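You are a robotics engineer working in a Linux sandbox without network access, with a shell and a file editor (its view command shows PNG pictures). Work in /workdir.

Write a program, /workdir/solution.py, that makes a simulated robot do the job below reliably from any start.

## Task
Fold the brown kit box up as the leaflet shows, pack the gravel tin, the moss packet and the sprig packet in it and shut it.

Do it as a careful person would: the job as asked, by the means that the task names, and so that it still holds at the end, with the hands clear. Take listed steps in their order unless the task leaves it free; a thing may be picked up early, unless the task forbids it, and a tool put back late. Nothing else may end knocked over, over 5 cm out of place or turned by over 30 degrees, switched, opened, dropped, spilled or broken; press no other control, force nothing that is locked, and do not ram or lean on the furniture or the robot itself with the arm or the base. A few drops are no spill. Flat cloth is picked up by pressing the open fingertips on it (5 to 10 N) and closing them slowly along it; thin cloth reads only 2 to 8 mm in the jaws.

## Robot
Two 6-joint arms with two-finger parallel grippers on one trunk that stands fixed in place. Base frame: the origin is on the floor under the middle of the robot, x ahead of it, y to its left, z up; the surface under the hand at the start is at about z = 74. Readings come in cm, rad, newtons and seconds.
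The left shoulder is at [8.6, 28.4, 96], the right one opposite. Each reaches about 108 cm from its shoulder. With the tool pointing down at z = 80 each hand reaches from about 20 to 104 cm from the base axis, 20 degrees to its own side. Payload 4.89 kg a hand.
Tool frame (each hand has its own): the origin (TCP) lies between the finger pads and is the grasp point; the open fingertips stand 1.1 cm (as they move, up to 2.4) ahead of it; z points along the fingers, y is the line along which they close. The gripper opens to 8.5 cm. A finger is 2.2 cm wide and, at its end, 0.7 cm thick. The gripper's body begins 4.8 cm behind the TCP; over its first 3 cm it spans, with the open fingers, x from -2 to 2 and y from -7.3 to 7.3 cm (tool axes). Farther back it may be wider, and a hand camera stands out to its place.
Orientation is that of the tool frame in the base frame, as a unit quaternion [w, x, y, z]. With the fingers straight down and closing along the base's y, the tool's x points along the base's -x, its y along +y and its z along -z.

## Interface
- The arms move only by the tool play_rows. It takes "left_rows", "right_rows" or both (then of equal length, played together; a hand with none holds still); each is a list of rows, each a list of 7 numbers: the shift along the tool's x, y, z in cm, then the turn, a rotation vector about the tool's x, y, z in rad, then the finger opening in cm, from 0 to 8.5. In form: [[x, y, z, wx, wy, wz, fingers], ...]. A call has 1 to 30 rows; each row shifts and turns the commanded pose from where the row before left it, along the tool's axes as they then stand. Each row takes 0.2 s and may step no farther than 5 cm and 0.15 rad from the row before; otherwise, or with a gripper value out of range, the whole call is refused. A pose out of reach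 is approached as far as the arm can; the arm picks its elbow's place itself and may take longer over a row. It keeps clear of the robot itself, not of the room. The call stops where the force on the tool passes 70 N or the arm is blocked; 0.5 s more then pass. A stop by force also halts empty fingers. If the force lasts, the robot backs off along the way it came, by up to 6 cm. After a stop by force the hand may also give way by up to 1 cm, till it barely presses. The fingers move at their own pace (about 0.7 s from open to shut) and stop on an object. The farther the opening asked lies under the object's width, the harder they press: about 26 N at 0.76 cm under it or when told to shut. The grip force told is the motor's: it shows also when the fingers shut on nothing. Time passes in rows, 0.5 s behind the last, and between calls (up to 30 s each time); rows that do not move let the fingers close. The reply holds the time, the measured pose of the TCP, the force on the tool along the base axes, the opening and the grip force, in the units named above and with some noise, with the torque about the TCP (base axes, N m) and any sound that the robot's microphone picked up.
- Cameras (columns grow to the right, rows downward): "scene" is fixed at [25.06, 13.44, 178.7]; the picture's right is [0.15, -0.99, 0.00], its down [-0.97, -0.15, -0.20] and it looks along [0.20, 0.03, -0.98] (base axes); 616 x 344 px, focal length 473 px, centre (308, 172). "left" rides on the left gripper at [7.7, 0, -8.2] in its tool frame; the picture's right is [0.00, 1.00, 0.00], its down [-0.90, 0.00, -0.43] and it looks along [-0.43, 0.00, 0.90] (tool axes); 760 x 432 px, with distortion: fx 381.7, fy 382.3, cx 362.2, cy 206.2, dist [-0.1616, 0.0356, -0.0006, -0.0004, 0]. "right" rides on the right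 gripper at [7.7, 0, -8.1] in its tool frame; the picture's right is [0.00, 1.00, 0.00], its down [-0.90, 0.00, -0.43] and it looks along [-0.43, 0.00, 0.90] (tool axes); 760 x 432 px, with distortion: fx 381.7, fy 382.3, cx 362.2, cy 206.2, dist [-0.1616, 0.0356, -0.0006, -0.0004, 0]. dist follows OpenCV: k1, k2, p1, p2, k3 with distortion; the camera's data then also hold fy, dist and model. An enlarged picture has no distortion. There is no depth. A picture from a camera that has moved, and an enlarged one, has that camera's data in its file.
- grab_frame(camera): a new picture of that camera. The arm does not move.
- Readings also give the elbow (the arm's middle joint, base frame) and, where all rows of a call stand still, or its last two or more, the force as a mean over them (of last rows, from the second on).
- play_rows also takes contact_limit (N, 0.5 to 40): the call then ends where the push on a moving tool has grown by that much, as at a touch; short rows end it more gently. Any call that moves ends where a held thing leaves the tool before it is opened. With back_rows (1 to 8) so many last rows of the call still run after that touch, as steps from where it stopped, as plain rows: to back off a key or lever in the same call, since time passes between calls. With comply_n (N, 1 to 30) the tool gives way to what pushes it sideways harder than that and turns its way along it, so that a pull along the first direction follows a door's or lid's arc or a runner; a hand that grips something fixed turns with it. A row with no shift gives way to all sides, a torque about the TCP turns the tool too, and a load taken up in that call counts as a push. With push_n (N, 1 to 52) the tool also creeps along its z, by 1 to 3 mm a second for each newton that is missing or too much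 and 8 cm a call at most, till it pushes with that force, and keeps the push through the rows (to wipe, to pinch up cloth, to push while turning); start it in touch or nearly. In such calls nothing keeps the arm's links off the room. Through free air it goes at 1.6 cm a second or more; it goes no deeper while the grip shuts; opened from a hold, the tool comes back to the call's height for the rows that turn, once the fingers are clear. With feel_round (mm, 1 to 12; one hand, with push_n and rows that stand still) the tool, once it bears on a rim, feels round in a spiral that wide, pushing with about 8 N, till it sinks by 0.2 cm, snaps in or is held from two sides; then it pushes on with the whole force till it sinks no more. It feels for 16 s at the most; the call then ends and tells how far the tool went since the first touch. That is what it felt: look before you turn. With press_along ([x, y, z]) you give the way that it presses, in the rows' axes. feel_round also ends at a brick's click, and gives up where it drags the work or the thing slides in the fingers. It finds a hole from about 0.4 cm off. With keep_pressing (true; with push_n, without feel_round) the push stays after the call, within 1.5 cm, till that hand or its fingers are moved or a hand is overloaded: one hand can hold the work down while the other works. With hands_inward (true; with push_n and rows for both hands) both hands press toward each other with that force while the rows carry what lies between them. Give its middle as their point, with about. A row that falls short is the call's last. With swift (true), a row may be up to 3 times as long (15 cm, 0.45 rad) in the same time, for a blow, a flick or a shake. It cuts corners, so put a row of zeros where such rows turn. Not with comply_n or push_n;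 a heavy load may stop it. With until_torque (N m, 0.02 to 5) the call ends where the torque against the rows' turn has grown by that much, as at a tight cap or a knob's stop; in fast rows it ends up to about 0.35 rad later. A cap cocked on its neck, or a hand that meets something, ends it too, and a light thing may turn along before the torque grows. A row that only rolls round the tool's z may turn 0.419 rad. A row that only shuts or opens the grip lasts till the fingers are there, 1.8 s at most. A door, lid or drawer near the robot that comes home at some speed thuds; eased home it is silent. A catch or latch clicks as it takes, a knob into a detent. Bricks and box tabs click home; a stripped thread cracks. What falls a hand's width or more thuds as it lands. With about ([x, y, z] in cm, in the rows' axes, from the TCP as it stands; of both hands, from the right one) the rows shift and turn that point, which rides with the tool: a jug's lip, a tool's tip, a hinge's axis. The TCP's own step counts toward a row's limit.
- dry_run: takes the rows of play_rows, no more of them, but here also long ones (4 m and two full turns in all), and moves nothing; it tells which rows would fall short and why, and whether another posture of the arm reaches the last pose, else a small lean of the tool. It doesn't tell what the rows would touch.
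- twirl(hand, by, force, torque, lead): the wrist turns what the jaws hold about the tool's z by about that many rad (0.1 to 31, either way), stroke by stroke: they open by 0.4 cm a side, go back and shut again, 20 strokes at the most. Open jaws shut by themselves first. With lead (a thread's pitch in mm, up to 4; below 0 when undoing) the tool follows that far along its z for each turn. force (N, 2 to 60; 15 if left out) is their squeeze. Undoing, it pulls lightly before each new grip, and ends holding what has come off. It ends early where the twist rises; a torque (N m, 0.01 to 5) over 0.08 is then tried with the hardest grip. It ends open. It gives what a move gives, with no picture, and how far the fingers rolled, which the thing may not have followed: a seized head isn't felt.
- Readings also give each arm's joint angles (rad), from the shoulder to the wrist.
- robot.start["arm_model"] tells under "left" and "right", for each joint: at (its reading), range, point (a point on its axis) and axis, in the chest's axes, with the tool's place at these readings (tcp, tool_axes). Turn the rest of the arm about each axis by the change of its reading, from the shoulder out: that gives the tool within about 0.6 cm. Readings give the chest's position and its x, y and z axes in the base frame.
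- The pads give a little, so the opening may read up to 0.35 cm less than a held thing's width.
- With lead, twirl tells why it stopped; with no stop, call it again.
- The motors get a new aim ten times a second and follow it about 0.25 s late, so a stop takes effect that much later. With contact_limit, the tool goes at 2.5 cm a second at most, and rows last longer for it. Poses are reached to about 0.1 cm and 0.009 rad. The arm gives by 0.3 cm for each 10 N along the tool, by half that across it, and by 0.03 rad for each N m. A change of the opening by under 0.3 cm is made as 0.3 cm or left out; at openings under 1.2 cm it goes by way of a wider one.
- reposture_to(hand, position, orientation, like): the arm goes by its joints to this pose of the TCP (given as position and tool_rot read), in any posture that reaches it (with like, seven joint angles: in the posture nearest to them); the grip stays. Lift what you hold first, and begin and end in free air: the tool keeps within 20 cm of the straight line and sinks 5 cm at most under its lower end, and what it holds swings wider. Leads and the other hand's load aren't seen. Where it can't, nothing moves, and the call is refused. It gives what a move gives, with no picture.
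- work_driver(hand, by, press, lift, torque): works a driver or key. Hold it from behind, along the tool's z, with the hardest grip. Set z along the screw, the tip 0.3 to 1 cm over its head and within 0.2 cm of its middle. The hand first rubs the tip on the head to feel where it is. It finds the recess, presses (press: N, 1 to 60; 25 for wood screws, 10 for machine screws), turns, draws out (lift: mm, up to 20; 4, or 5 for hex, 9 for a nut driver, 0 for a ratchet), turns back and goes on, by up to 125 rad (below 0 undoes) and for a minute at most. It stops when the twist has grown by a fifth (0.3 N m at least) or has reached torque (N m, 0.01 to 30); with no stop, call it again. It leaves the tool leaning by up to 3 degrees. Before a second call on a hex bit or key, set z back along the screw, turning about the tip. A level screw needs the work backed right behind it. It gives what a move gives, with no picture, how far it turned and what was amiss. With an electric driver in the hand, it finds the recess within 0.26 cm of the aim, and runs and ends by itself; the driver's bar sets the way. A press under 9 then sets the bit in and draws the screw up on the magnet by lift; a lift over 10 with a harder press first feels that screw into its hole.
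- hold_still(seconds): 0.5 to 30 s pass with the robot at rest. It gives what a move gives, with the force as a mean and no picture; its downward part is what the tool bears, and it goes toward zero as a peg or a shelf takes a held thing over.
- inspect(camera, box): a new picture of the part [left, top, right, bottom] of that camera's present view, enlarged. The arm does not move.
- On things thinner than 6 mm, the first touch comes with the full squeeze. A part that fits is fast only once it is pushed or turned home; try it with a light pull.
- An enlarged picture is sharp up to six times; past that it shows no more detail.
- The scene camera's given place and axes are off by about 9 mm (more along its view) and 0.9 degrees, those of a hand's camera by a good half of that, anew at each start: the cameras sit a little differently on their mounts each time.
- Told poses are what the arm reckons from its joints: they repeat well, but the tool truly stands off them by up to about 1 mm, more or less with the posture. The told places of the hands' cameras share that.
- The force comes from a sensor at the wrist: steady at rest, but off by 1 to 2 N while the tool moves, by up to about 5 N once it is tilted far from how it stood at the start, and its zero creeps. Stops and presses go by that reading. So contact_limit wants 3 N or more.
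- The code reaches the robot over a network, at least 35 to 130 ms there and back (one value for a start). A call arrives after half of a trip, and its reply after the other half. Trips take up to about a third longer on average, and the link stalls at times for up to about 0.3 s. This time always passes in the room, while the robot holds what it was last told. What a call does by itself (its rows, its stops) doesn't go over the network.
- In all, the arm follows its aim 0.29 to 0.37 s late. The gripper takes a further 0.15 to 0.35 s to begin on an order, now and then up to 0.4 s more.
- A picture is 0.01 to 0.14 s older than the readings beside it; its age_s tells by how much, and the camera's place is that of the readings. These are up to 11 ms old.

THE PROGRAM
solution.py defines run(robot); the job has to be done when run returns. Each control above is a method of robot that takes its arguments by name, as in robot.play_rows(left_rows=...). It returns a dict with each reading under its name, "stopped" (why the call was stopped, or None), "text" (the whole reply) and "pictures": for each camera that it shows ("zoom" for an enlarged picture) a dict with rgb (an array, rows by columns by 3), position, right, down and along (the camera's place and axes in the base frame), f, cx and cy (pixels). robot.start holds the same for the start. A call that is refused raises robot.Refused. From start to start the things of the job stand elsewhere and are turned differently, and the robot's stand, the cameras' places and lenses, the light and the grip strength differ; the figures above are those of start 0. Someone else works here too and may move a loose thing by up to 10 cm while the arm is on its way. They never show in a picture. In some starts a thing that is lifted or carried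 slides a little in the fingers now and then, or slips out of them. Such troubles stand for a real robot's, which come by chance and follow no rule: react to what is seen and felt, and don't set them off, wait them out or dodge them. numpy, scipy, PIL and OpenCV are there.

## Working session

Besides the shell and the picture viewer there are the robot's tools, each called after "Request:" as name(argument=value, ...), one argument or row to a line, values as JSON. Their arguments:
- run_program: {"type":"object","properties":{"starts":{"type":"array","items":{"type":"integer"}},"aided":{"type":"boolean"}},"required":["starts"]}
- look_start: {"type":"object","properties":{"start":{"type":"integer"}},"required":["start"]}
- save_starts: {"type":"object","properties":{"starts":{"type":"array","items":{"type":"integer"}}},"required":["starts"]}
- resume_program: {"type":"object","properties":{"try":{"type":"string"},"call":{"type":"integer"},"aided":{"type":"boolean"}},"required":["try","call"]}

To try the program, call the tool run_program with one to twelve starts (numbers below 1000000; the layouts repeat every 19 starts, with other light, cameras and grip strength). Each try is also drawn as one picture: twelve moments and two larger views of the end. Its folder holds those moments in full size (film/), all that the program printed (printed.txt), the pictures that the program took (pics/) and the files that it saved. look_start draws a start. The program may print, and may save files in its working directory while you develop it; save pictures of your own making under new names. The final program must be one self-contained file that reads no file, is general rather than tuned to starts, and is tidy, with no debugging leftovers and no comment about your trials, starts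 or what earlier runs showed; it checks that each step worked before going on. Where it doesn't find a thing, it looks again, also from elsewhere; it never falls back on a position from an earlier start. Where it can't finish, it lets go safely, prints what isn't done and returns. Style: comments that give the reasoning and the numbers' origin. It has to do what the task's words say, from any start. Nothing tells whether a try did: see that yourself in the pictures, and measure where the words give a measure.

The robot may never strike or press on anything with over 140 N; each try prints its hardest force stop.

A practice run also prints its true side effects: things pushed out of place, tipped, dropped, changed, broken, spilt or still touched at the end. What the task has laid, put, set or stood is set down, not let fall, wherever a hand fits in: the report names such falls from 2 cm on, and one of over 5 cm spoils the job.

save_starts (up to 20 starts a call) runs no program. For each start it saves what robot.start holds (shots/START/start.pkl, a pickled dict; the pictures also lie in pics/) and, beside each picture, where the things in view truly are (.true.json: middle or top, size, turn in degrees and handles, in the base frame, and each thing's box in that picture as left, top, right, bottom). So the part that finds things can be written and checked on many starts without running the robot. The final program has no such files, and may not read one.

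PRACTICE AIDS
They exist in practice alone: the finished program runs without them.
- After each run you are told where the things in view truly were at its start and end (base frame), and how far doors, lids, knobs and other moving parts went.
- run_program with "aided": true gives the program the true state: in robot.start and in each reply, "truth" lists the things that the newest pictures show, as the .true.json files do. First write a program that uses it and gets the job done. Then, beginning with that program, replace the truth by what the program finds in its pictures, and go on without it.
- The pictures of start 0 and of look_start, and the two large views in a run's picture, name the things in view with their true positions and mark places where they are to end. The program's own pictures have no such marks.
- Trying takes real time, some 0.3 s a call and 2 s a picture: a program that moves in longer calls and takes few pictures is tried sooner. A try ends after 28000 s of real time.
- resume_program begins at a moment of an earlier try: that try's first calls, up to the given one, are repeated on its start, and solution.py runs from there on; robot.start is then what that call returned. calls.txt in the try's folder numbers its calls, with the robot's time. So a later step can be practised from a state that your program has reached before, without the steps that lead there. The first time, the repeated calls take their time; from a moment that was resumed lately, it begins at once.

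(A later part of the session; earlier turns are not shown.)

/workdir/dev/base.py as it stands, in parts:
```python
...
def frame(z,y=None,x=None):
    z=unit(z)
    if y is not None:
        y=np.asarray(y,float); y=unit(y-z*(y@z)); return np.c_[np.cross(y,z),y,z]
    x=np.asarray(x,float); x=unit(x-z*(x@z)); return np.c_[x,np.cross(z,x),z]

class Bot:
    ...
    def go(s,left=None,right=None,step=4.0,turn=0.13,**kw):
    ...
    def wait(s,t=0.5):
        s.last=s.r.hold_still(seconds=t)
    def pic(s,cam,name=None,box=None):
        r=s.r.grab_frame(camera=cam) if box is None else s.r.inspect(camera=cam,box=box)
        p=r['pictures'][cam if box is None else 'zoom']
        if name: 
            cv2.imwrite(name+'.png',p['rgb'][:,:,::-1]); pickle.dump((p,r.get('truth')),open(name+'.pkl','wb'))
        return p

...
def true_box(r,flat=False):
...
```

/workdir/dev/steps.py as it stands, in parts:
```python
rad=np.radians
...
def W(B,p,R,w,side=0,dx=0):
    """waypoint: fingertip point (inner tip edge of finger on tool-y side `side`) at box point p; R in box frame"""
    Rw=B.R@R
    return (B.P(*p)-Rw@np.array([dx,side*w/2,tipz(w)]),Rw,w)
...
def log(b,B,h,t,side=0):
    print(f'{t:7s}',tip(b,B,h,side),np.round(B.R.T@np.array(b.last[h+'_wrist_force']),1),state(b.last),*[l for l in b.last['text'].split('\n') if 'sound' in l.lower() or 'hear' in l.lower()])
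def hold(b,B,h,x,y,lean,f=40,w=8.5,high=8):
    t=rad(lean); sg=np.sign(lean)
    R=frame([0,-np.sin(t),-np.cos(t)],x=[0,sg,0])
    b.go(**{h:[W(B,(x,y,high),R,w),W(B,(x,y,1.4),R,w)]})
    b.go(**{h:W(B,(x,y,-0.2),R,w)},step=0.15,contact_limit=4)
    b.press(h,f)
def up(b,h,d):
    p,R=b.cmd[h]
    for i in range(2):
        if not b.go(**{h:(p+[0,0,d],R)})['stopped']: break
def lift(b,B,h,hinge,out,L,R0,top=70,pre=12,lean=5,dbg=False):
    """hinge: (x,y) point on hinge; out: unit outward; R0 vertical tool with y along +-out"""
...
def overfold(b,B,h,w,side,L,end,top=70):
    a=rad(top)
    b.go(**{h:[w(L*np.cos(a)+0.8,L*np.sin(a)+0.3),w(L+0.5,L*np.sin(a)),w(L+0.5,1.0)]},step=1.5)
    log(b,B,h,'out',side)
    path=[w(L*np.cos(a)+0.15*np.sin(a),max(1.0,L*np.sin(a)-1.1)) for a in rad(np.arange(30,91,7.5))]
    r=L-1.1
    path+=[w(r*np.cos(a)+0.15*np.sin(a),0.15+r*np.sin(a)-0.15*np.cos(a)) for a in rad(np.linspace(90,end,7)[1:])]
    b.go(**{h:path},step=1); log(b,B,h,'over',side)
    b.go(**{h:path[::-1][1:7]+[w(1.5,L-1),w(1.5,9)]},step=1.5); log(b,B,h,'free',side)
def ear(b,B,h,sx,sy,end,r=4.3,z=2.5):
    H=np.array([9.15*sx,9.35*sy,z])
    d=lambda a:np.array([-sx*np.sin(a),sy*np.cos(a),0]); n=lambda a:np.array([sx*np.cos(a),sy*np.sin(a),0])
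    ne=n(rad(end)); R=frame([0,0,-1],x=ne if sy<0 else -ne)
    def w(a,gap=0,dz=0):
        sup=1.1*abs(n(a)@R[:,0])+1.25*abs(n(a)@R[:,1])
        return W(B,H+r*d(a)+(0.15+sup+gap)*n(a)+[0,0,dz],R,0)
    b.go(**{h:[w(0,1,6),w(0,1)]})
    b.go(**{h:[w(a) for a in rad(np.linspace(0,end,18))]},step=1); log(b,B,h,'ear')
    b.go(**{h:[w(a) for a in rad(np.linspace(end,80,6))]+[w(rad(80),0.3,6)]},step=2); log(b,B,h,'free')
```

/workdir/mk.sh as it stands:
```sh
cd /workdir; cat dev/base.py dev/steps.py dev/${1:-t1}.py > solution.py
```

```bash
cd /workdir
python3 - <<'E'
s=open('dev/steps.py').read()
s=s.replace("""    b.go(**{h:path},step=1); log(b,B,h,'over',side)""","""    b.go(**{h:path},step=1); b.wait(6); log(b,B,h,'over',side)""")
a=s.index("def ear(")
s=s[:a]+"""def ear(b,B,h,sx,sy,end,r=4.3,z=1.4):
    H=np.array([9.4*sx,9.35*sy,z])
    d=lambda a:np.array([-sx*np.sin(a),sy*np.cos(a),0]); n=lambda a:np.array([sx*np.cos(a),sy*np.sin(a),0])
    ne=n(rad(end)); R=frame([0,0,-1],x=ne if sy<0 else -ne)
    def w(a,gap=0,dz=0):
        sup=1.1*abs(n(a)@R[:,0])+0.9*abs(n(a)@R[:,1])
        return W(B,H+r*d(a)+(0.15+sup+gap)*n(a)+[0,0,dz],R,0)
    b.go(**{h:[w(0,2,7),w(0,2)]})
    b.go(**{h:[w(a) for a in rad(np.linspace(0,90,12))]},step=1); log(b,B,h,'ear90')
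    b.go(**{h:[w(a) for a in rad(np.linspace(90,end,8))]},step=1); b.wait(5); log(b,B,h,'ear')
    b.go(**{h:[w(a) for a in rad(np.linspace(end,70,6))]+[w(rad(70),0.3,7)]},step=2); log(b,B,h,'free')
"""
open('dev/steps.py','w').write(s)
E
cat > dev/t1.py <<'E'
def run(robot):
    b=Bot(robot); B=true_box(robot.start,True)
    R0=frame([0,0,-1],x=[0,-1,0])
    hold(b,B,'left',0,4,30,w=3.5)
    b.pic('scene')
    w,s=lift(b,B,'right',(9.15,-4),(1,0),5.3,R0,pre=11); overfold(b,B,'right',w,s,5.3,137)
    B=true_box(b.last)
    w,s=lift(b,B,'right',(-9.15,-4),(-1,0),5.3,R0,pre=11); overfold(b,B,'right',w,s,5.3,137)
    b.pic('scene','s0'); B=true_box(b.last)
    ear(b,B,'right',1,-1,148)
    ear(b,B,'right',-1,-1,148)
    b.pic('scene','s1')
    up(b,'left',8); hold(b,B,'left',0,22,30,f=20)
    ear(b,B,'right',1,1,148)
    ear(b,B,'right',-1,1,148)
    b.go(right=W(B,(0,-22,10),frame([0,0,-1],x=[-1,0,0]),8.5))
    up(b,'left',8); hold(b,B,'left',0,3,30,w=6)
    b.pic('scene','s2')
E
sh mk.sh
```

```text
(no output)
```

Request:
run_program(
  starts=[0],
  aided=true,
)

```text
start 0: the program crashed; ended at 112 s after 39 calls; force stops 0; side effects: refill lid is still touched; picture: runs/018_start0/film.png
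truly, at the start (base frame, cm): brown kit box middle [42.5, 22.5, 74.1], turned -8.0 degrees; gravel tin middle [48.6, -15.0, 75.0], turned -128.0 degrees; brown kit box inside top [42.5, 22.7, 74.3], turned -8.0 degrees; moss packet middle [36.6, -18.9, 75.0], turned 28.0 degrees; sprig packet middle [67.0, -2.5, 75.0], turned -123.0 degrees; leaflet middle [77.9, 28.3, 87.3], turned -91.0 degrees; brown kit box right lid wing middle [56.8, 45.1, 74.1], turned to 0.0 degrees (shut 90.0, open 0.0); brown kit box right back ear middle [56.0, 32.9, 74.1], turned to 0.0 degrees (shut 90.0, open 0.0); brown kit box lid middle [46.0, 46.4, 74.1], turned to 0.0 degrees (shut 90.0, open 0.0); brown kit box back wall middle [44.3, 34.7, 74.1], turned to -0.0 degrees (shut 90.0, open 0.0); brown kit box right side middle [54.2, 20.8, 74.1], turned to 0.0 degrees (shut 90.0, open 0.0); brown kit box lid flap middle [47.7, 57.6, 74.1], turned to 0.0 degrees (shut 90.0, open 0.0); brown kit box right front ear middle [52.4, 8.6, 74.1], turned to -0.0 degrees (shut 90.0, open 0.0); brown kit box left lid wing middle [35.4, 48.3, 74.1], turned to 0.0 degrees (shut 90.0, open 0.0); brown kit box left back ear middle [32.6, 36.4, 74.1], turned to 0.0 degrees (shut 90.0, open 0.0); brown kit box inner wall middle [39.8, 4.4, 74.1], turned to -0.0 degrees (shut 90.0, open 0.0)
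truly, at the end (base frame, cm): brown kit box middle [42.5, 22.7, 74.2], turned -9.0 degrees; gravel tin middle [48.6, -15.0, 75.0], turned -128.0 degrees; brown kit box inside top [42.6, 22.9, 74.3], turned -9.0 degrees; sprig packet middle [67.0, -2.5, 75.0], turned -123.0 degrees; brown kit box lid middle [46.3, 46.5, 74.1], turned to 0.0 degrees (shut 90.0, open 0.0); brown kit box right back ear middle [54.5, 33.2, 76.6], turned to 0.1 degrees (shut 90.0, open 0.0); brown kit box back wall middle [44.4, 34.9, 74.1], turned to -0.0 degrees (shut 90.0, open 0.0); brown kit box left lid wing middle [35.7, 48.6, 74.1], turned to 0.1 degrees (shut 90.0, open 0.0); brown kit box right lid wing middle [57.0, 45.2, 74.1], turned to 0.1 degrees (shut 90.0, open 0.0); brown kit box lid flap middle [48.0, 57.8, 74.1], turned to 0.1 degrees (shut 90.0, open 0.0); brown kit box left back ear middle [34.7, 36.4, 76.7], turned to -0.2 degrees (shut 90.0, open 0.0); brown kit box right side middle [52.6, 21.1, 76.6], turned to 66.0 degrees (shut 90.0, open 0.0); leaflet middle [77.9, 28.3, 87.3], turned -91.0 degrees; brown kit box right front ear middle [48.5, 12.3, 77.8], turned to 89.8 degrees (shut 90.0, open 0.0); brown kit box left side middle [32.8, 24.2, 76.7], turned to 74.5 degrees (shut 90.0, open 0.0); brown kit box front wall middle [40.6, 10.5, 74.2], turned to 0.0 degrees (shut 90.0, open 0.0)
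truly, parts that move: brown kit box right lid wing turns from 90 (shut) to 0 (open) degrees: 0 at the start, 0 to 0.1 on the way, 0.1 at the end; brown kit box right back ear turns from 90 (shut) to 0 (open) degrees: 0 at the start, 0 to 0.1 on the way, 0.1 at the end; brown kit box lid turns from 90 (shut) to 0 (open) degrees: 0 at the start, -0.4 to 0 on the way, 0 at the end; brown kit box back wall turns from 90 (shut) to 0 (open) degrees: -0 at the start, -0.1 to 0.4 on the way, -0 at the end; brown kit box right side turns from 90 (shut) to 0 (open) degrees: 0 at the start, 0 to 130.6 on the way, 66 at the end; brown kit box lid flap turns from 90 (shut) to 0 (open) degrees: 0 at the start, 0 to 0.1 on the way, 0.1 at the end; brown kit box right front ear turns from 90 (shut) to 0 (open) degrees: -0 at the start, -0 to 153.8 on the way, 89.8 at the end; brown kit box left lid wing turns from 90 (shut) to 0 (open) degrees: 0 at the start, 0 to 0.1 on the way, 0.1 at the end
pre4.67 [14.3  -4.05  0.01] [11.3  0.5  2.5]  | [42.5, 22.5, 74.1] -8 t0
lifted  [11.27 -4.05  4.76] [ 8.4 -1.9  7.3] RS=64 | [42.4, 22.5, 74.1] -9 t0
out     [15.   -3.99  0.93] [ 0.  -0.2  0.4] RS=29 | [42.4, 22.5, 74.1] -9 t0
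over    [ 6.31 -3.95  3.32] [ 1.5 -0.9  3.8] RS=131 | [42.4, 22.5, 74.1] -9 t0
free    [10.73 -3.9   8.94] [-0.  -0.4  0. ] RS=76 | [42.5, 22.5, 74.1] -9 t0
pre4.80 [-14.35  -3.88  -0.28] [-11.4  -1.4   0.8] RS=76 | [42.5, 22.5, 74.1] -8 t0
lifted  [-10.87  -3.8    4.45] [-5.5  0.1  2.8] LS=70 RS=76 | [42.6, 22.6, 74.1] -8 t0
out     [-14.91  -3.87   0.94] [-0.3 -0.1  0.5] LS=32 RS=76 | [42.6, 22.6, 74.1] -8 t0
over    [-6.15 -3.84  3.16] [-1.7 -0.2  3.8] LS=133 RS=76 | [42.7, 22.6, 74.1] -8 t0
free    [-10.57  -3.86   8.97] [ 0.2  0.3 -0.1] LS=78 RS=76 | [42.7, 22.6, 74.1] -8 t0
ear90   [  5.2  -10.86   1.3 ] [ 2.  -3.1  2.3] LS=78 RS=92 RFE=91 WT=1 | [42.5, 22.7, 74.1] -9 t0
ear     [ 6.15 -6.32  1.23] [-1.  -0.6  0.7] LS=77 RS=76 RFE=154 WT=1 | [42.5, 22.7, 74.1] -9 t0
free    [  5.93 -12.23   8.26] [ 0.1  0.3 -0.1] LS=77 RS=66 RFE=90 WT=1 | [42.5, 22.7, 74.1] -9 t0
ear90   [ -5.07 -10.84   1.38] [-0.5 -1.   0.2] LS=90 RS=66 RFE=90 WT=1 | [42.5, 22.7, 74.1] -9 t0
ear     [-6.05 -6.33  1.39] [ 0.3 -0.7  0.1] LS=78 RS=66 RFE=90 WT=1 | [42.5, 22.7, 74.1] -9 t0
free    [ -5.91 -12.23   8.4 ] [-0.3 -0.  -0.2] LS=74 RS=66 RFE=90 WT=1 | [42.5, 22.7, 74.1] -9 t0
STOPPED stopped in row 2 (left hand): the held thing left the tool; the commanded pose is now the measured one
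Traceback (most recent call last):
  File "solution.py", line 185, in run
    ear(b,B,'right',1,1,148)
    ~~~^^^^^^^^^^^^^^^^^^^^^
  File "solution.py", line 168, in ear
    b.go(**{h:[w(0,2,7),w(0,2)]})
    ~~~~^^^^^^^^^^^^^^^^^^^^^^^^^
  File "solution.py", line 56, in go
    raise RuntimeError([l for l in s.last['text'].split('\n') if 'out of reach' in l])
RuntimeError: ['right hand out of reach, approached as far as the arm can: row 9 (row 9: joint 3 at its end (1 is at the shoulder); short by 0.4 cm and 0.0 rad)']
```

```bash
cd /workdir && cat mk.sh && cat dev/base.py && cat dev/steps.py && cat dev/t1.py && ls dev runs | head -60
```

```text
cd /workdir; cat dev/base.py dev/steps.py dev/${1:-t1}.py > solution.py
import numpy as np, cv2, pickle, time
from scipy.spatial.transform import Rotation as Rot
np.set_printoptions(precision=2, suppress=True, linewidth=200)

def quat2R(q): return Rot.from_quat([q[1],q[2],q[3],q[0]]).as_matrix()
def R2quat(R):
    q=Rot.from_matrix(R).as_quat(); return [float(q[3]),float(q[0]),float(q[1]),float(q[2])]
def unit(v):
    v=np.asarray(v,float); return v/np.linalg.norm(v)
def frame(z,y=None,x=None):
    z=unit(z)
    if y is not None:
        y=np.asarray(y,float); y=unit(y-z*(y@z)); return np.c_[np.cross(y,z),y,z]
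    x=np.asarray(x,float); x=unit(x-z*(x@z)); return np.c_[x,np.cross(z,x),z]

class Bot:
    def __init__(s,robot):
        s.r=robot; s.last=robot.start
        s.grip={h:min(8.5,s.last[h+'_grip_width']) for h in('left','right')}
        s.cmd={h:s.pose(h) for h in s.grip}
    def sync(s,*hs):
        for h in hs: s.cmd[h]=s.pose(h)
    def pose(s,h): return np.array(s.last[h+'_position'],float),quat2R(s.last[h+'_tool_rot'])
    def rows(s,h,wps,n):
        p,R=s.cmd[h]; out=[]
        for (p1,R1,g),k in zip(wps,n):
            rv=Rot.from_matrix(R.T@R1).as_rotvec()/k; d=(np.asarray(p1,float)-p)/k
            for i in range(k):
                out.append([*map(float,R.T@d),*map(float,rv),float(g)])
                R=R@Rot.from_rotvec(rv).as_matrix()
            p=np.asarray(p1,float)
        return out
    def go(s,left=None,right=None,step=4.0,turn=0.13,**kw):
        W={h:w for h,w in(('left',left),('right',right)) if w is not None}
        for h in W:
            if isinstance(W[h],tuple): W[h]=[W[h]]
            L=[]
            for w in W[h]:
                if len(w)==3: s.grip[h]=w[2]
                L.append((np.asarray(w[0],float),w[1],s.grip[h]))
            W[h]=L
        m=max(len(w) for w in W.values()); n=[1]*m
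        for h in W:
            W[h]+= [W[h][-1]]*(m-len(W[h]))
            p,R=s.cmd[h]
            for i,(p1,R1,g) in enumerate(W[h]):
                n[i]=max(n[i],int(np.ceil(np.linalg.norm(p1-p)/step)),int(np.ceil(Rot.from_matrix(R.T@R1).magnitude()/turn)))
                p,R=p1,R1
        rows={h:s.rows(h,W[h],n) for h in W}
        for i in range(0,sum(n),30):
            s.last=s.r.play_rows(**{h+'_rows':rows[h][i:i+30] for h in W},**kw)
            if s.last['stopped']:
                if 'as much as was asked' not in s.last['stopped']: print('STOPPED',s.last['stopped'])
                s.sync(*W); break
            if 'out of reach' in s.last['text']:
                raise RuntimeError([l for l in s.last['text'].split('\n') if 'out of reach' in l])
        else:
            for h in W: s.cmd[h]=W[h][-1][:2]
        return s.last
    def press(s,h,f,d=(0,0,-1),n=5):
        R=s.cmd[h][1]
        s.last=s.r.play_rows(**{h+'_rows':[[0,0,0,0,0,0,s.grip[h]]]*n},push_n=f,keep_pressing=True,press_along=[float(v) for v in R.T@np.array(d,float)])
        s.sync(h)
    def wait(s,t=0.5):
        s.last=s.r.hold_still(seconds=t)
    def pic(s,cam,name=None,box=None):
        r=s.r.grab_frame(camera=cam) if box is None else s.r.inspect(camera=cam,box=box)
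        p=r['pictures'][cam if box is None else 'zoom']
        if name: 
            cv2.imwrite(name+'.png',p['rgb'][:,:,::-1]); pickle.dump((p,r.get('truth')),open(name+'.pkl','wb'))
        return p

PIV={'back wall':(0,9.65),'front wall':(0,-9.65),'left side':(-9.15,0),'right side':(9.15,0)}
FLAT={'back wall':((0,12.3),(0,9.65)),'front wall':((0,-12.3),(0,-9.65)),'inner wall':((0,-18.26),(0,-15.63)),'left back ear':((-11.8,12.27),(-11.86,9.35)),
'left front ear':((-11.8,-12.27),(-11.86,-9.35)),'left lid wing':((-10.77,24.5),(-8.67,24.15)),'left side':((-11.8,0),(-9.15,0)),'lid':((0,24.12),(0,14.95)),'lid flap':((0,35.47),(0,33.25)),
'right back ear':((11.8,12.27),(11.86,9.35)),'right front ear':((11.8,-12.27),(11.86,-9.35)),'right lid wing':((10.77,24.5),(8.67,24.15)),'right side':((11.8,0),(9.15,0)),'wall top':((0,-15.3),(0,-14.96))}
def things(r):
    t=r['truth']
    if isinstance(t,dict): t=t['things']
    return {x['name'].replace('brown kit box ',''):x for x in t}
class Box:
    def __init__(s,c,a): s.c=np.array([c[0],c[1],74.0]); s.a=a; s.R=Rot.from_euler('z',a).as_matrix()
    def P(s,x,y,z): return s.c+s.R@np.array([x,y,z],float)
    def F(s,z,y=None,x=None): return s.R@frame(z,y,x)
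    def inv(s,p): return s.R.T@(np.asarray(p)-s.c)
def true_box(r,flat=False):
    T=things(r); A=[(0,0)]; B=[T['brown kit box']['centre'][:2]]
    for n,t in T.items():
        if flat and n in FLAT: A+=list(FLAT[n]); B+=[t['centre'][:2],t['pivot'][:2]]
        elif n in PIV: A.append(PIV[n]); B.append(t['pivot'][:2])
    A=np.array(A,float);B=np.array(B,float); a=A-A.mean(0); b=B-B.mean(0)
    ang=np.arctan2((a[:,0]*b[:,1]-a[:,1]*b[:,0]).sum(),(a*b).sum()) if len(A)>2 else np.radians(T['brown kit box']['yaw'])
    R=np.array([[np.cos(ang),-np.sin(ang)],[np.sin(ang),np.cos(ang)]])
    return Box(B.mean(0)-R@A.mean(0),ang)
SH={'left side':'LS','right side':'RS','left front ear':'LFE','right front ear':'RFE','left back ear':'LBE','right back ear':'RBE','front wall':'FW','wall top':'WT','inner wall':'IW','back wall':'BW','lid':'LID','left lid wing':'LW','right lid wing':'RW','lid flap':'FL'}
def state(r,B=None):
    T=things(r); s=' '.join(f"{v}={T[k]['now']:.0f}" for k,v in SH.items() if k in T and abs(T[k]['now'])>0.4)
    if 'brown kit box' in T:
        t=T['brown kit box']; s+=f" | {t['centre']} {t['yaw']:.0f} t{t['tilt']}"
    return s
def rep(b,B,tag,hands=('left','right')):
    r=b.last; s=f'{tag:8s}'
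    for h in hands: s+=f" {h[0]}:{B.inv(r[h+'_position'])} F{B.R.T@np.array(r[h+'_wrist_force'])}"
    snd=[l for l in r['text'].split('\n') if 'sound' in l.lower() or 'heard' in l.lower()]
    print(s,state(r),*snd)

rad=np.radians
def tipz(w): return 1.09+0.92*(np.sqrt(5.705**2-(w/2-0.5)**2)-4.3)
def W(B,p,R,w,side=0,dx=0):
    """waypoint: fingertip point (inner tip edge of finger on tool-y side `side`) at box point p; R in box frame"""
    Rw=B.R@R
    return (B.P(*p)-Rw@np.array([dx,side*w/2,tipz(w)]),Rw,w)
def tip(b,B,h,side=0,dx=0):
    p,R=b.pose(h); w=b.grip[h]
    return B.inv(p+R@np.array([dx,side*w/2,tipz(w)]))
def log(b,B,h,t,side=0):
    print(f'{t:7s}',tip(b,B,h,side),np.round(B.R.T@np.array(b.last[h+'_wrist_force']),1),state(b.last),*[l for l in b.last['text'].split('\n') if 'sound' in l.lower() or 'hear' in l.lower()])
def hold(b,B,h,x,y,lean,f=40,w=8.5,high=8):
    t=rad(lean); sg=np.sign(lean)
    R=frame([0,-np.sin(t),-np.cos(t)],x=[0,sg,0])
    b.go(**{h:[W(B,(x,y,high),R,w),W(B,(x,y,1.4),R,w)]})
    b.go(**{h:W(B,(x,y,-0.2),R,w)},step=0.15,contact_limit=4)
    b.press(h,f)
def up(b,h,d):
    p,R=b.cmd[h]
    for i in range(2):
        if not b.go(**{h:(p+[0,0,d],R)})['stopped']: break
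def lift(b,B,h,hinge,out,L,R0,top=70,pre=12,lean=5,dbg=False):
    """hinge: (x,y) point on hinge; out: unit outward; R0 vertical tool with y along +-out"""
    o=np.array([*out,0.]); H=np.array([*hinge,0.]); Z=np.array([0,0,1.])
    side=int(np.sign(R0[:,1]@o))
    R=Rot.from_rotvec(np.cross(Z,o)*rad(lean)).as_matrix()@R0
    w=lambda r,z:W(B,H+r*o+z*Z,R,8.5,side)
    b.go(**{h:[w(L+0.7,9),w(L+0.7,0.6)]})
    b.go(**{h:w(L+0.7,-0.3)},step=0.1,contact_limit=3)
    z=max(tip(b,B,h,side)[2],-0.08)
    F0=np.array(b.last[h+'_wrist_force'])
    push=lambda:(B.R.T@(np.array(b.last[h+'_wrist_force'])-F0))@o
    r=L-0.5
    b.go(**{h:[w(L+0.6,z-0.15),w(r,z-0.15)]},step=0.2)
    for i in range(3):
        if abs(push()-pre)<1.5: break
        r-=np.clip((pre-push())/24,-0.4,0.4); b.go(**{h:w(r,z-0.15)},step=0.15)
    log(b,B,h,f'pre{r:.2f}',side)
    if dbg:
        for a in np.arange(10,top+1,10):
            b.go(**{h:[w(r*np.cos(a),z+r*np.sin(a)) for a in rad([a-7.5,a-5,a-2.5,a])]},step=0.5); log(b,B,h,f'l{a}',side)
    else:
        b.go(**{h:[w(r*np.cos(a),z+r*np.sin(a)) for a in rad(np.linspace(0,top,25)[1:])]},step=0.5)
        log(b,B,h,'lifted',side)
    return w,side
def overfold(b,B,h,w,side,L,end,top=70):
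    a=rad(top)
    b.go(**{h:[w(L*np.cos(a)+0.8,L*np.sin(a)+0.3),w(L+0.5,L*np.sin(a)),w(L+0.5,1.0)]},step=1.5)
    log(b,B,h,'out',side)
    path=[w(L*np.cos(a)+0.15*np.sin(a),max(1.0,L*np.sin(a)-1.1)) for a in rad(np.arange(30,91,7.5))]
    r=L-1.1
    path+=[w(r*np.cos(a)+0.15*np.sin(a),0.15+r*np.sin(a)-0.15*np.cos(a)) for a in rad(np.linspace(90,end,7)[1:])]
    b.go(**{h:path},step=1); b.wait(6); log(b,B,h,'over',side)
    b.go(**{h:path[::-1][1:7]+[w(1.5,L-1),w(1.5,9)]},step=1.5); log(b,B,h,'free',side)
def ear(b,B,h,sx,sy,end,r=4.3,z=1.4):
    H=np.array([9.4*sx,9.35*sy,z])
    d=lambda a:np.array([-sx*np.sin(a),sy*np.cos(a),0]); n=lambda a:np.array([sx*np.cos(a),sy*np.sin(a),0])
    ne=n(rad(end)); R=frame([0,0,-1],x=ne if sy<0 else -ne)
    def w(a,gap=0,dz=0):
        sup=1.1*abs(n(a)@R[:,0])+0.9*abs(n(a)@R[:,1])
        return W(B,H+r*d(a)+(0.15+sup+gap)*n(a)+[0,0,dz],R,0)
    b.go(**{h:[w(0,2,7),w(0,2)]})
    b.go(**{h:[w(a) for a in rad(np.linspace(0,90,12))]},step=1); log(b,B,h,'ear90')
    b.go(**{h:[w(a) for a in rad(np.linspace(90,end,8))]},step=1); b.wait(5); log(b,B,h,'ear')
    b.go(**{h:[w(a) for a in rad(np.linspace(end,70,6))]+[w(rad(70),0.3,7)]},step=2); log(b,B,h,'free')
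def run(robot):
    b=Bot(robot); B=true_box(robot.start,True)
    R0=frame([0,0,-1],x=[0,-1,0])
    hold(b,B,'left',0,4,30,w=3.5)
    b.pic('scene')
    w,s=lift(b,B,'right',(9.15,-4),(1,0),5.3,R0,pre=11); overfold(b,B,'right',w,s,5.3,137)
    B=true_box(b.last)
    w,s=lift(b,B,'right',(-9.15,-4),(-1,0),5.3,R0,pre=11); overfold(b,B,'right',w,s,5.3,137)
    b.pic('scene','s0'); B=true_box(b.last)
    ear(b,B,'right',1,-1,148)
    ear(b,B,'right',-1,-1,148)
    b.pic('scene','s1')
    up(b,'left',8); hold(b,B,'left',0,22,30,f=20)
    ear(b,B,'right',1,1,148)
    ear(b,B,'right',-1,1,148)
    b.go(right=W(B,(0,-22,10),frame([0,0,-1],x=[-1,0,0]),8.5))
    up(b,'left',8); hold(b,B,'left',0,3,30,w=6)
    b.pic('scene','s2')
dev:
base.py
mont.py
rect.py
steps.py
t1.py

runs:
002_start0
003_start0
004_start0
005_start0
006_start0
007_start0
008_start0
009_start0
010_start0
011_start0
012_start0
013_start0
014_start0
015_start0
016_start0
017_start0
018_start0
```

View /workdir/start0/pics/000_scene.png

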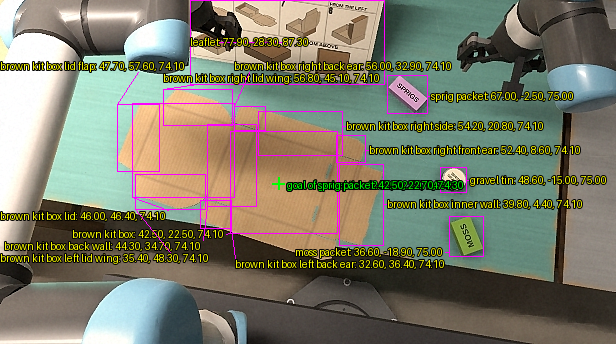

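```bash
cd /workdir && ls pics runs/018_start0 runs/002_start0 runs/002_start0/pics runs/003_start0 shots/0 shots/0/pics; cat runs/018_start0/printed.txt | tail -40; cat runs/018_start0/calls.txt | tail -70 | cut -c1-150
```

```text
pics:
all0.png
all1.png
blank.png
leaf.png
leafz.png
m.png

runs/002_start0:
blank0.pkl
blank0.png
blank1.pkl
blank1.png
calls.txt
film
film.png
leaf.pkl
leaf.png
leaf0.pkl
leaf0.png
leaf1.pkl
leaf1.png
leaf2.pkl
leaf2.png
leaf3.pkl
leaf3.png
pics
printed.txt
solution.py

runs/002_start0/pics:
000_left.json
000_left.png
000_right.json
000_right.png
000_scene.json
000_scene.png
002_left.json
002_left.png
003_zoom.json
003_zoom.png
004_zoom.json
004_zoom.png
005_zoom.json
005_zoom.png
006_zoom.json
006_zoom.png
008_left.json
008_left.png
010_left.json
010_left.png

runs/003_start0:
blank0.pkl
blank0.png
blank1.pkl
blank1.png
blank2.pkl
blank2.png
blankz0.pkl
blankz0.png
blankz1.pkl
blankz1.png
blankz2.pkl
blankz2.png
calls.txt
film
film.png
leaf.pkl
leaf.png
leaf0.pkl
leaf0.png
leaf1.pkl
leaf1.png
leaf2.pkl
leaf2.png
leaf3.pkl
leaf3.png
pics
printed.txt
solution.py

runs/018_start0:
calls.txt
film
film.png
pics
printed.txt
s0.pkl
s0.png
s1.pkl
s1.png
solution.py

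shots/0:
pics
start.pkl

shots/0/pics:
000_left.json
000_left.png
000_left.true.json
000_right.json
000_right.png
000_right.true.json
000_scene.json
000_scene.png
000_scene.true.json
pre4.67 [14.3  -4.05  0.01] [11.3  0.5  2.5]  | [42.5, 22.5, 74.1] -8 t0
lifted  [11.27 -4.05  4.76] [ 8.4 -1.9  7.3] RS=64 | [42.4, 22.5, 74.1] -9 t0
out     [15.   -3.99  0.93] [ 0.  -0.2  0.4] RS=29 | [42.4, 22.5, 74.1] -9 t0
over    [ 6.31 -3.95  3.32] [ 1.5 -0.9  3.8] RS=131 | [42.4, 22.5, 74.1] -9 t0
free    [10.73 -3.9   8.94] [-0.  -0.4  0. ] RS=76 | [42.5, 22.5, 74.1] -9 t0
pre4.80 [-14.35  -3.88  -0.28] [-11.4  -1.4   0.8] RS=76 | [42.5, 22.5, 74.1] -8 t0
lifted  [-10.87  -3.8    4.45] [-5.5  0.1  2.8] LS=70 RS=76 | [42.6, 22.6, 74.1] -8 t0
out     [-14.91  -3.87   0.94] [-0.3 -0.1  0.5] LS=32 RS=76 | [42.6, 22.6, 74.1] -8 t0
over    [-6.15 -3.84  3.16] [-1.7 -0.2  3.8] LS=133 RS=76 | [42.7, 22.6, 74.1] -8 t0
free    [-10.57  -3.86   8.97] [ 0.2  0.3 -0.1] LS=78 RS=76 | [42.7, 22.6, 74.1] -8 t0
ear90   [  5.2  -10.86   1.3 ] [ 2.  -3.1  2.3] LS=78 RS=92 RFE=91 WT=1 | [42.5, 22.7, 74.1] -9 t0
ear     [ 6.15 -6.32  1.23] [-1.  -0.6  0.7] LS=77 RS=76 RFE=154 WT=1 | [42.5, 22.7, 74.1] -9 t0
free    [  5.93 -12.23   8.26] [ 0.1  0.3 -0.1] LS=77 RS=66 RFE=90 WT=1 | [42.5, 22.7, 74.1] -9 t0
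ear90   [ -5.07 -10.84   1.38] [-0.5 -1.   0.2] LS=90 RS=66 RFE=90 WT=1 | [42.5, 22.7, 74.1] -9 t0
ear     [-6.05 -6.33  1.39] [ 0.3 -0.7  0.1] LS=78 RS=66 RFE=90 WT=1 | [42.5, 22.7, 74.1] -9 t0
free    [ -5.91 -12.23   8.4 ] [-0.3 -0.  -0.2] LS=74 RS=66 RFE=90 WT=1 | [42.5, 22.7, 74.1] -9 t0
STOPPED stopped in row 2 (left hand): the held thing left the tool; the commanded pose is now the measured one
Traceback (most recent call last):
  File "solution.py", line 185, in run
    ear(b,B,'right',1,1,148)
    ~~~^^^^^^^^^^^^^^^^^^^^^
  File "solution.py", line 168, in ear
    b.go(**{h:[w(0,2,7),w(0,2)]})
    ~~~~^^^^^^^^^^^^^^^^^^^^^^^^^
  File "solution.py", line 56, in go
    raise RuntimeError([l for l in s.last['text'].split('\n') if 'out of reach' in l])
RuntimeError: ['right hand out of reach, approached as far as the arm can: row 9 (row 9: joint 3 at its end (1 is at the shoulder); short by 0.4 cm and 0.0 rad)']
1 3.9 s play_rows
2 5.6 s play_rows
3 7.9 s play_rows
4 8.0 s grab_frame
5 11.4 s play_rows
6 14.1 s play_rows
7 16.1 s play_rows
8 17.0 s play_rows
9 22.5 s play_rows
10 24.5 s play_rows
11 28.4 s play_rows
12 34.9 s hold_still
13 38.6 s play_rows
14 40.9 s play_rows
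15 43.5 s play_rows
16 45.6 s play_rows
17 51.0 s play_rows
18 53.1 s play_rows
19 57.0 s play_rows
20 63.5 s hold_still
21 66.4 s play_rows
22 66.4 s grab_frame
23 69.1 s play_rows
24 72.3 s play_rows
25 74.6 s play_rows
26 80.1 s hold_still
27 82.8 s play_rows
28 87.9 s play_rows
29 91.2 s play_rows
30 93.5 s play_rows
31 99.0 s hold_still
32 101.7 s play_rows
33 101.7 s grab_frame
34 102.7 s play_rows
35 103.5 s play_rows
36 105.6 s play_rows
37 107.4 s play_rows
38 109.1 s play_rows
39 111.9 s play_rows
```

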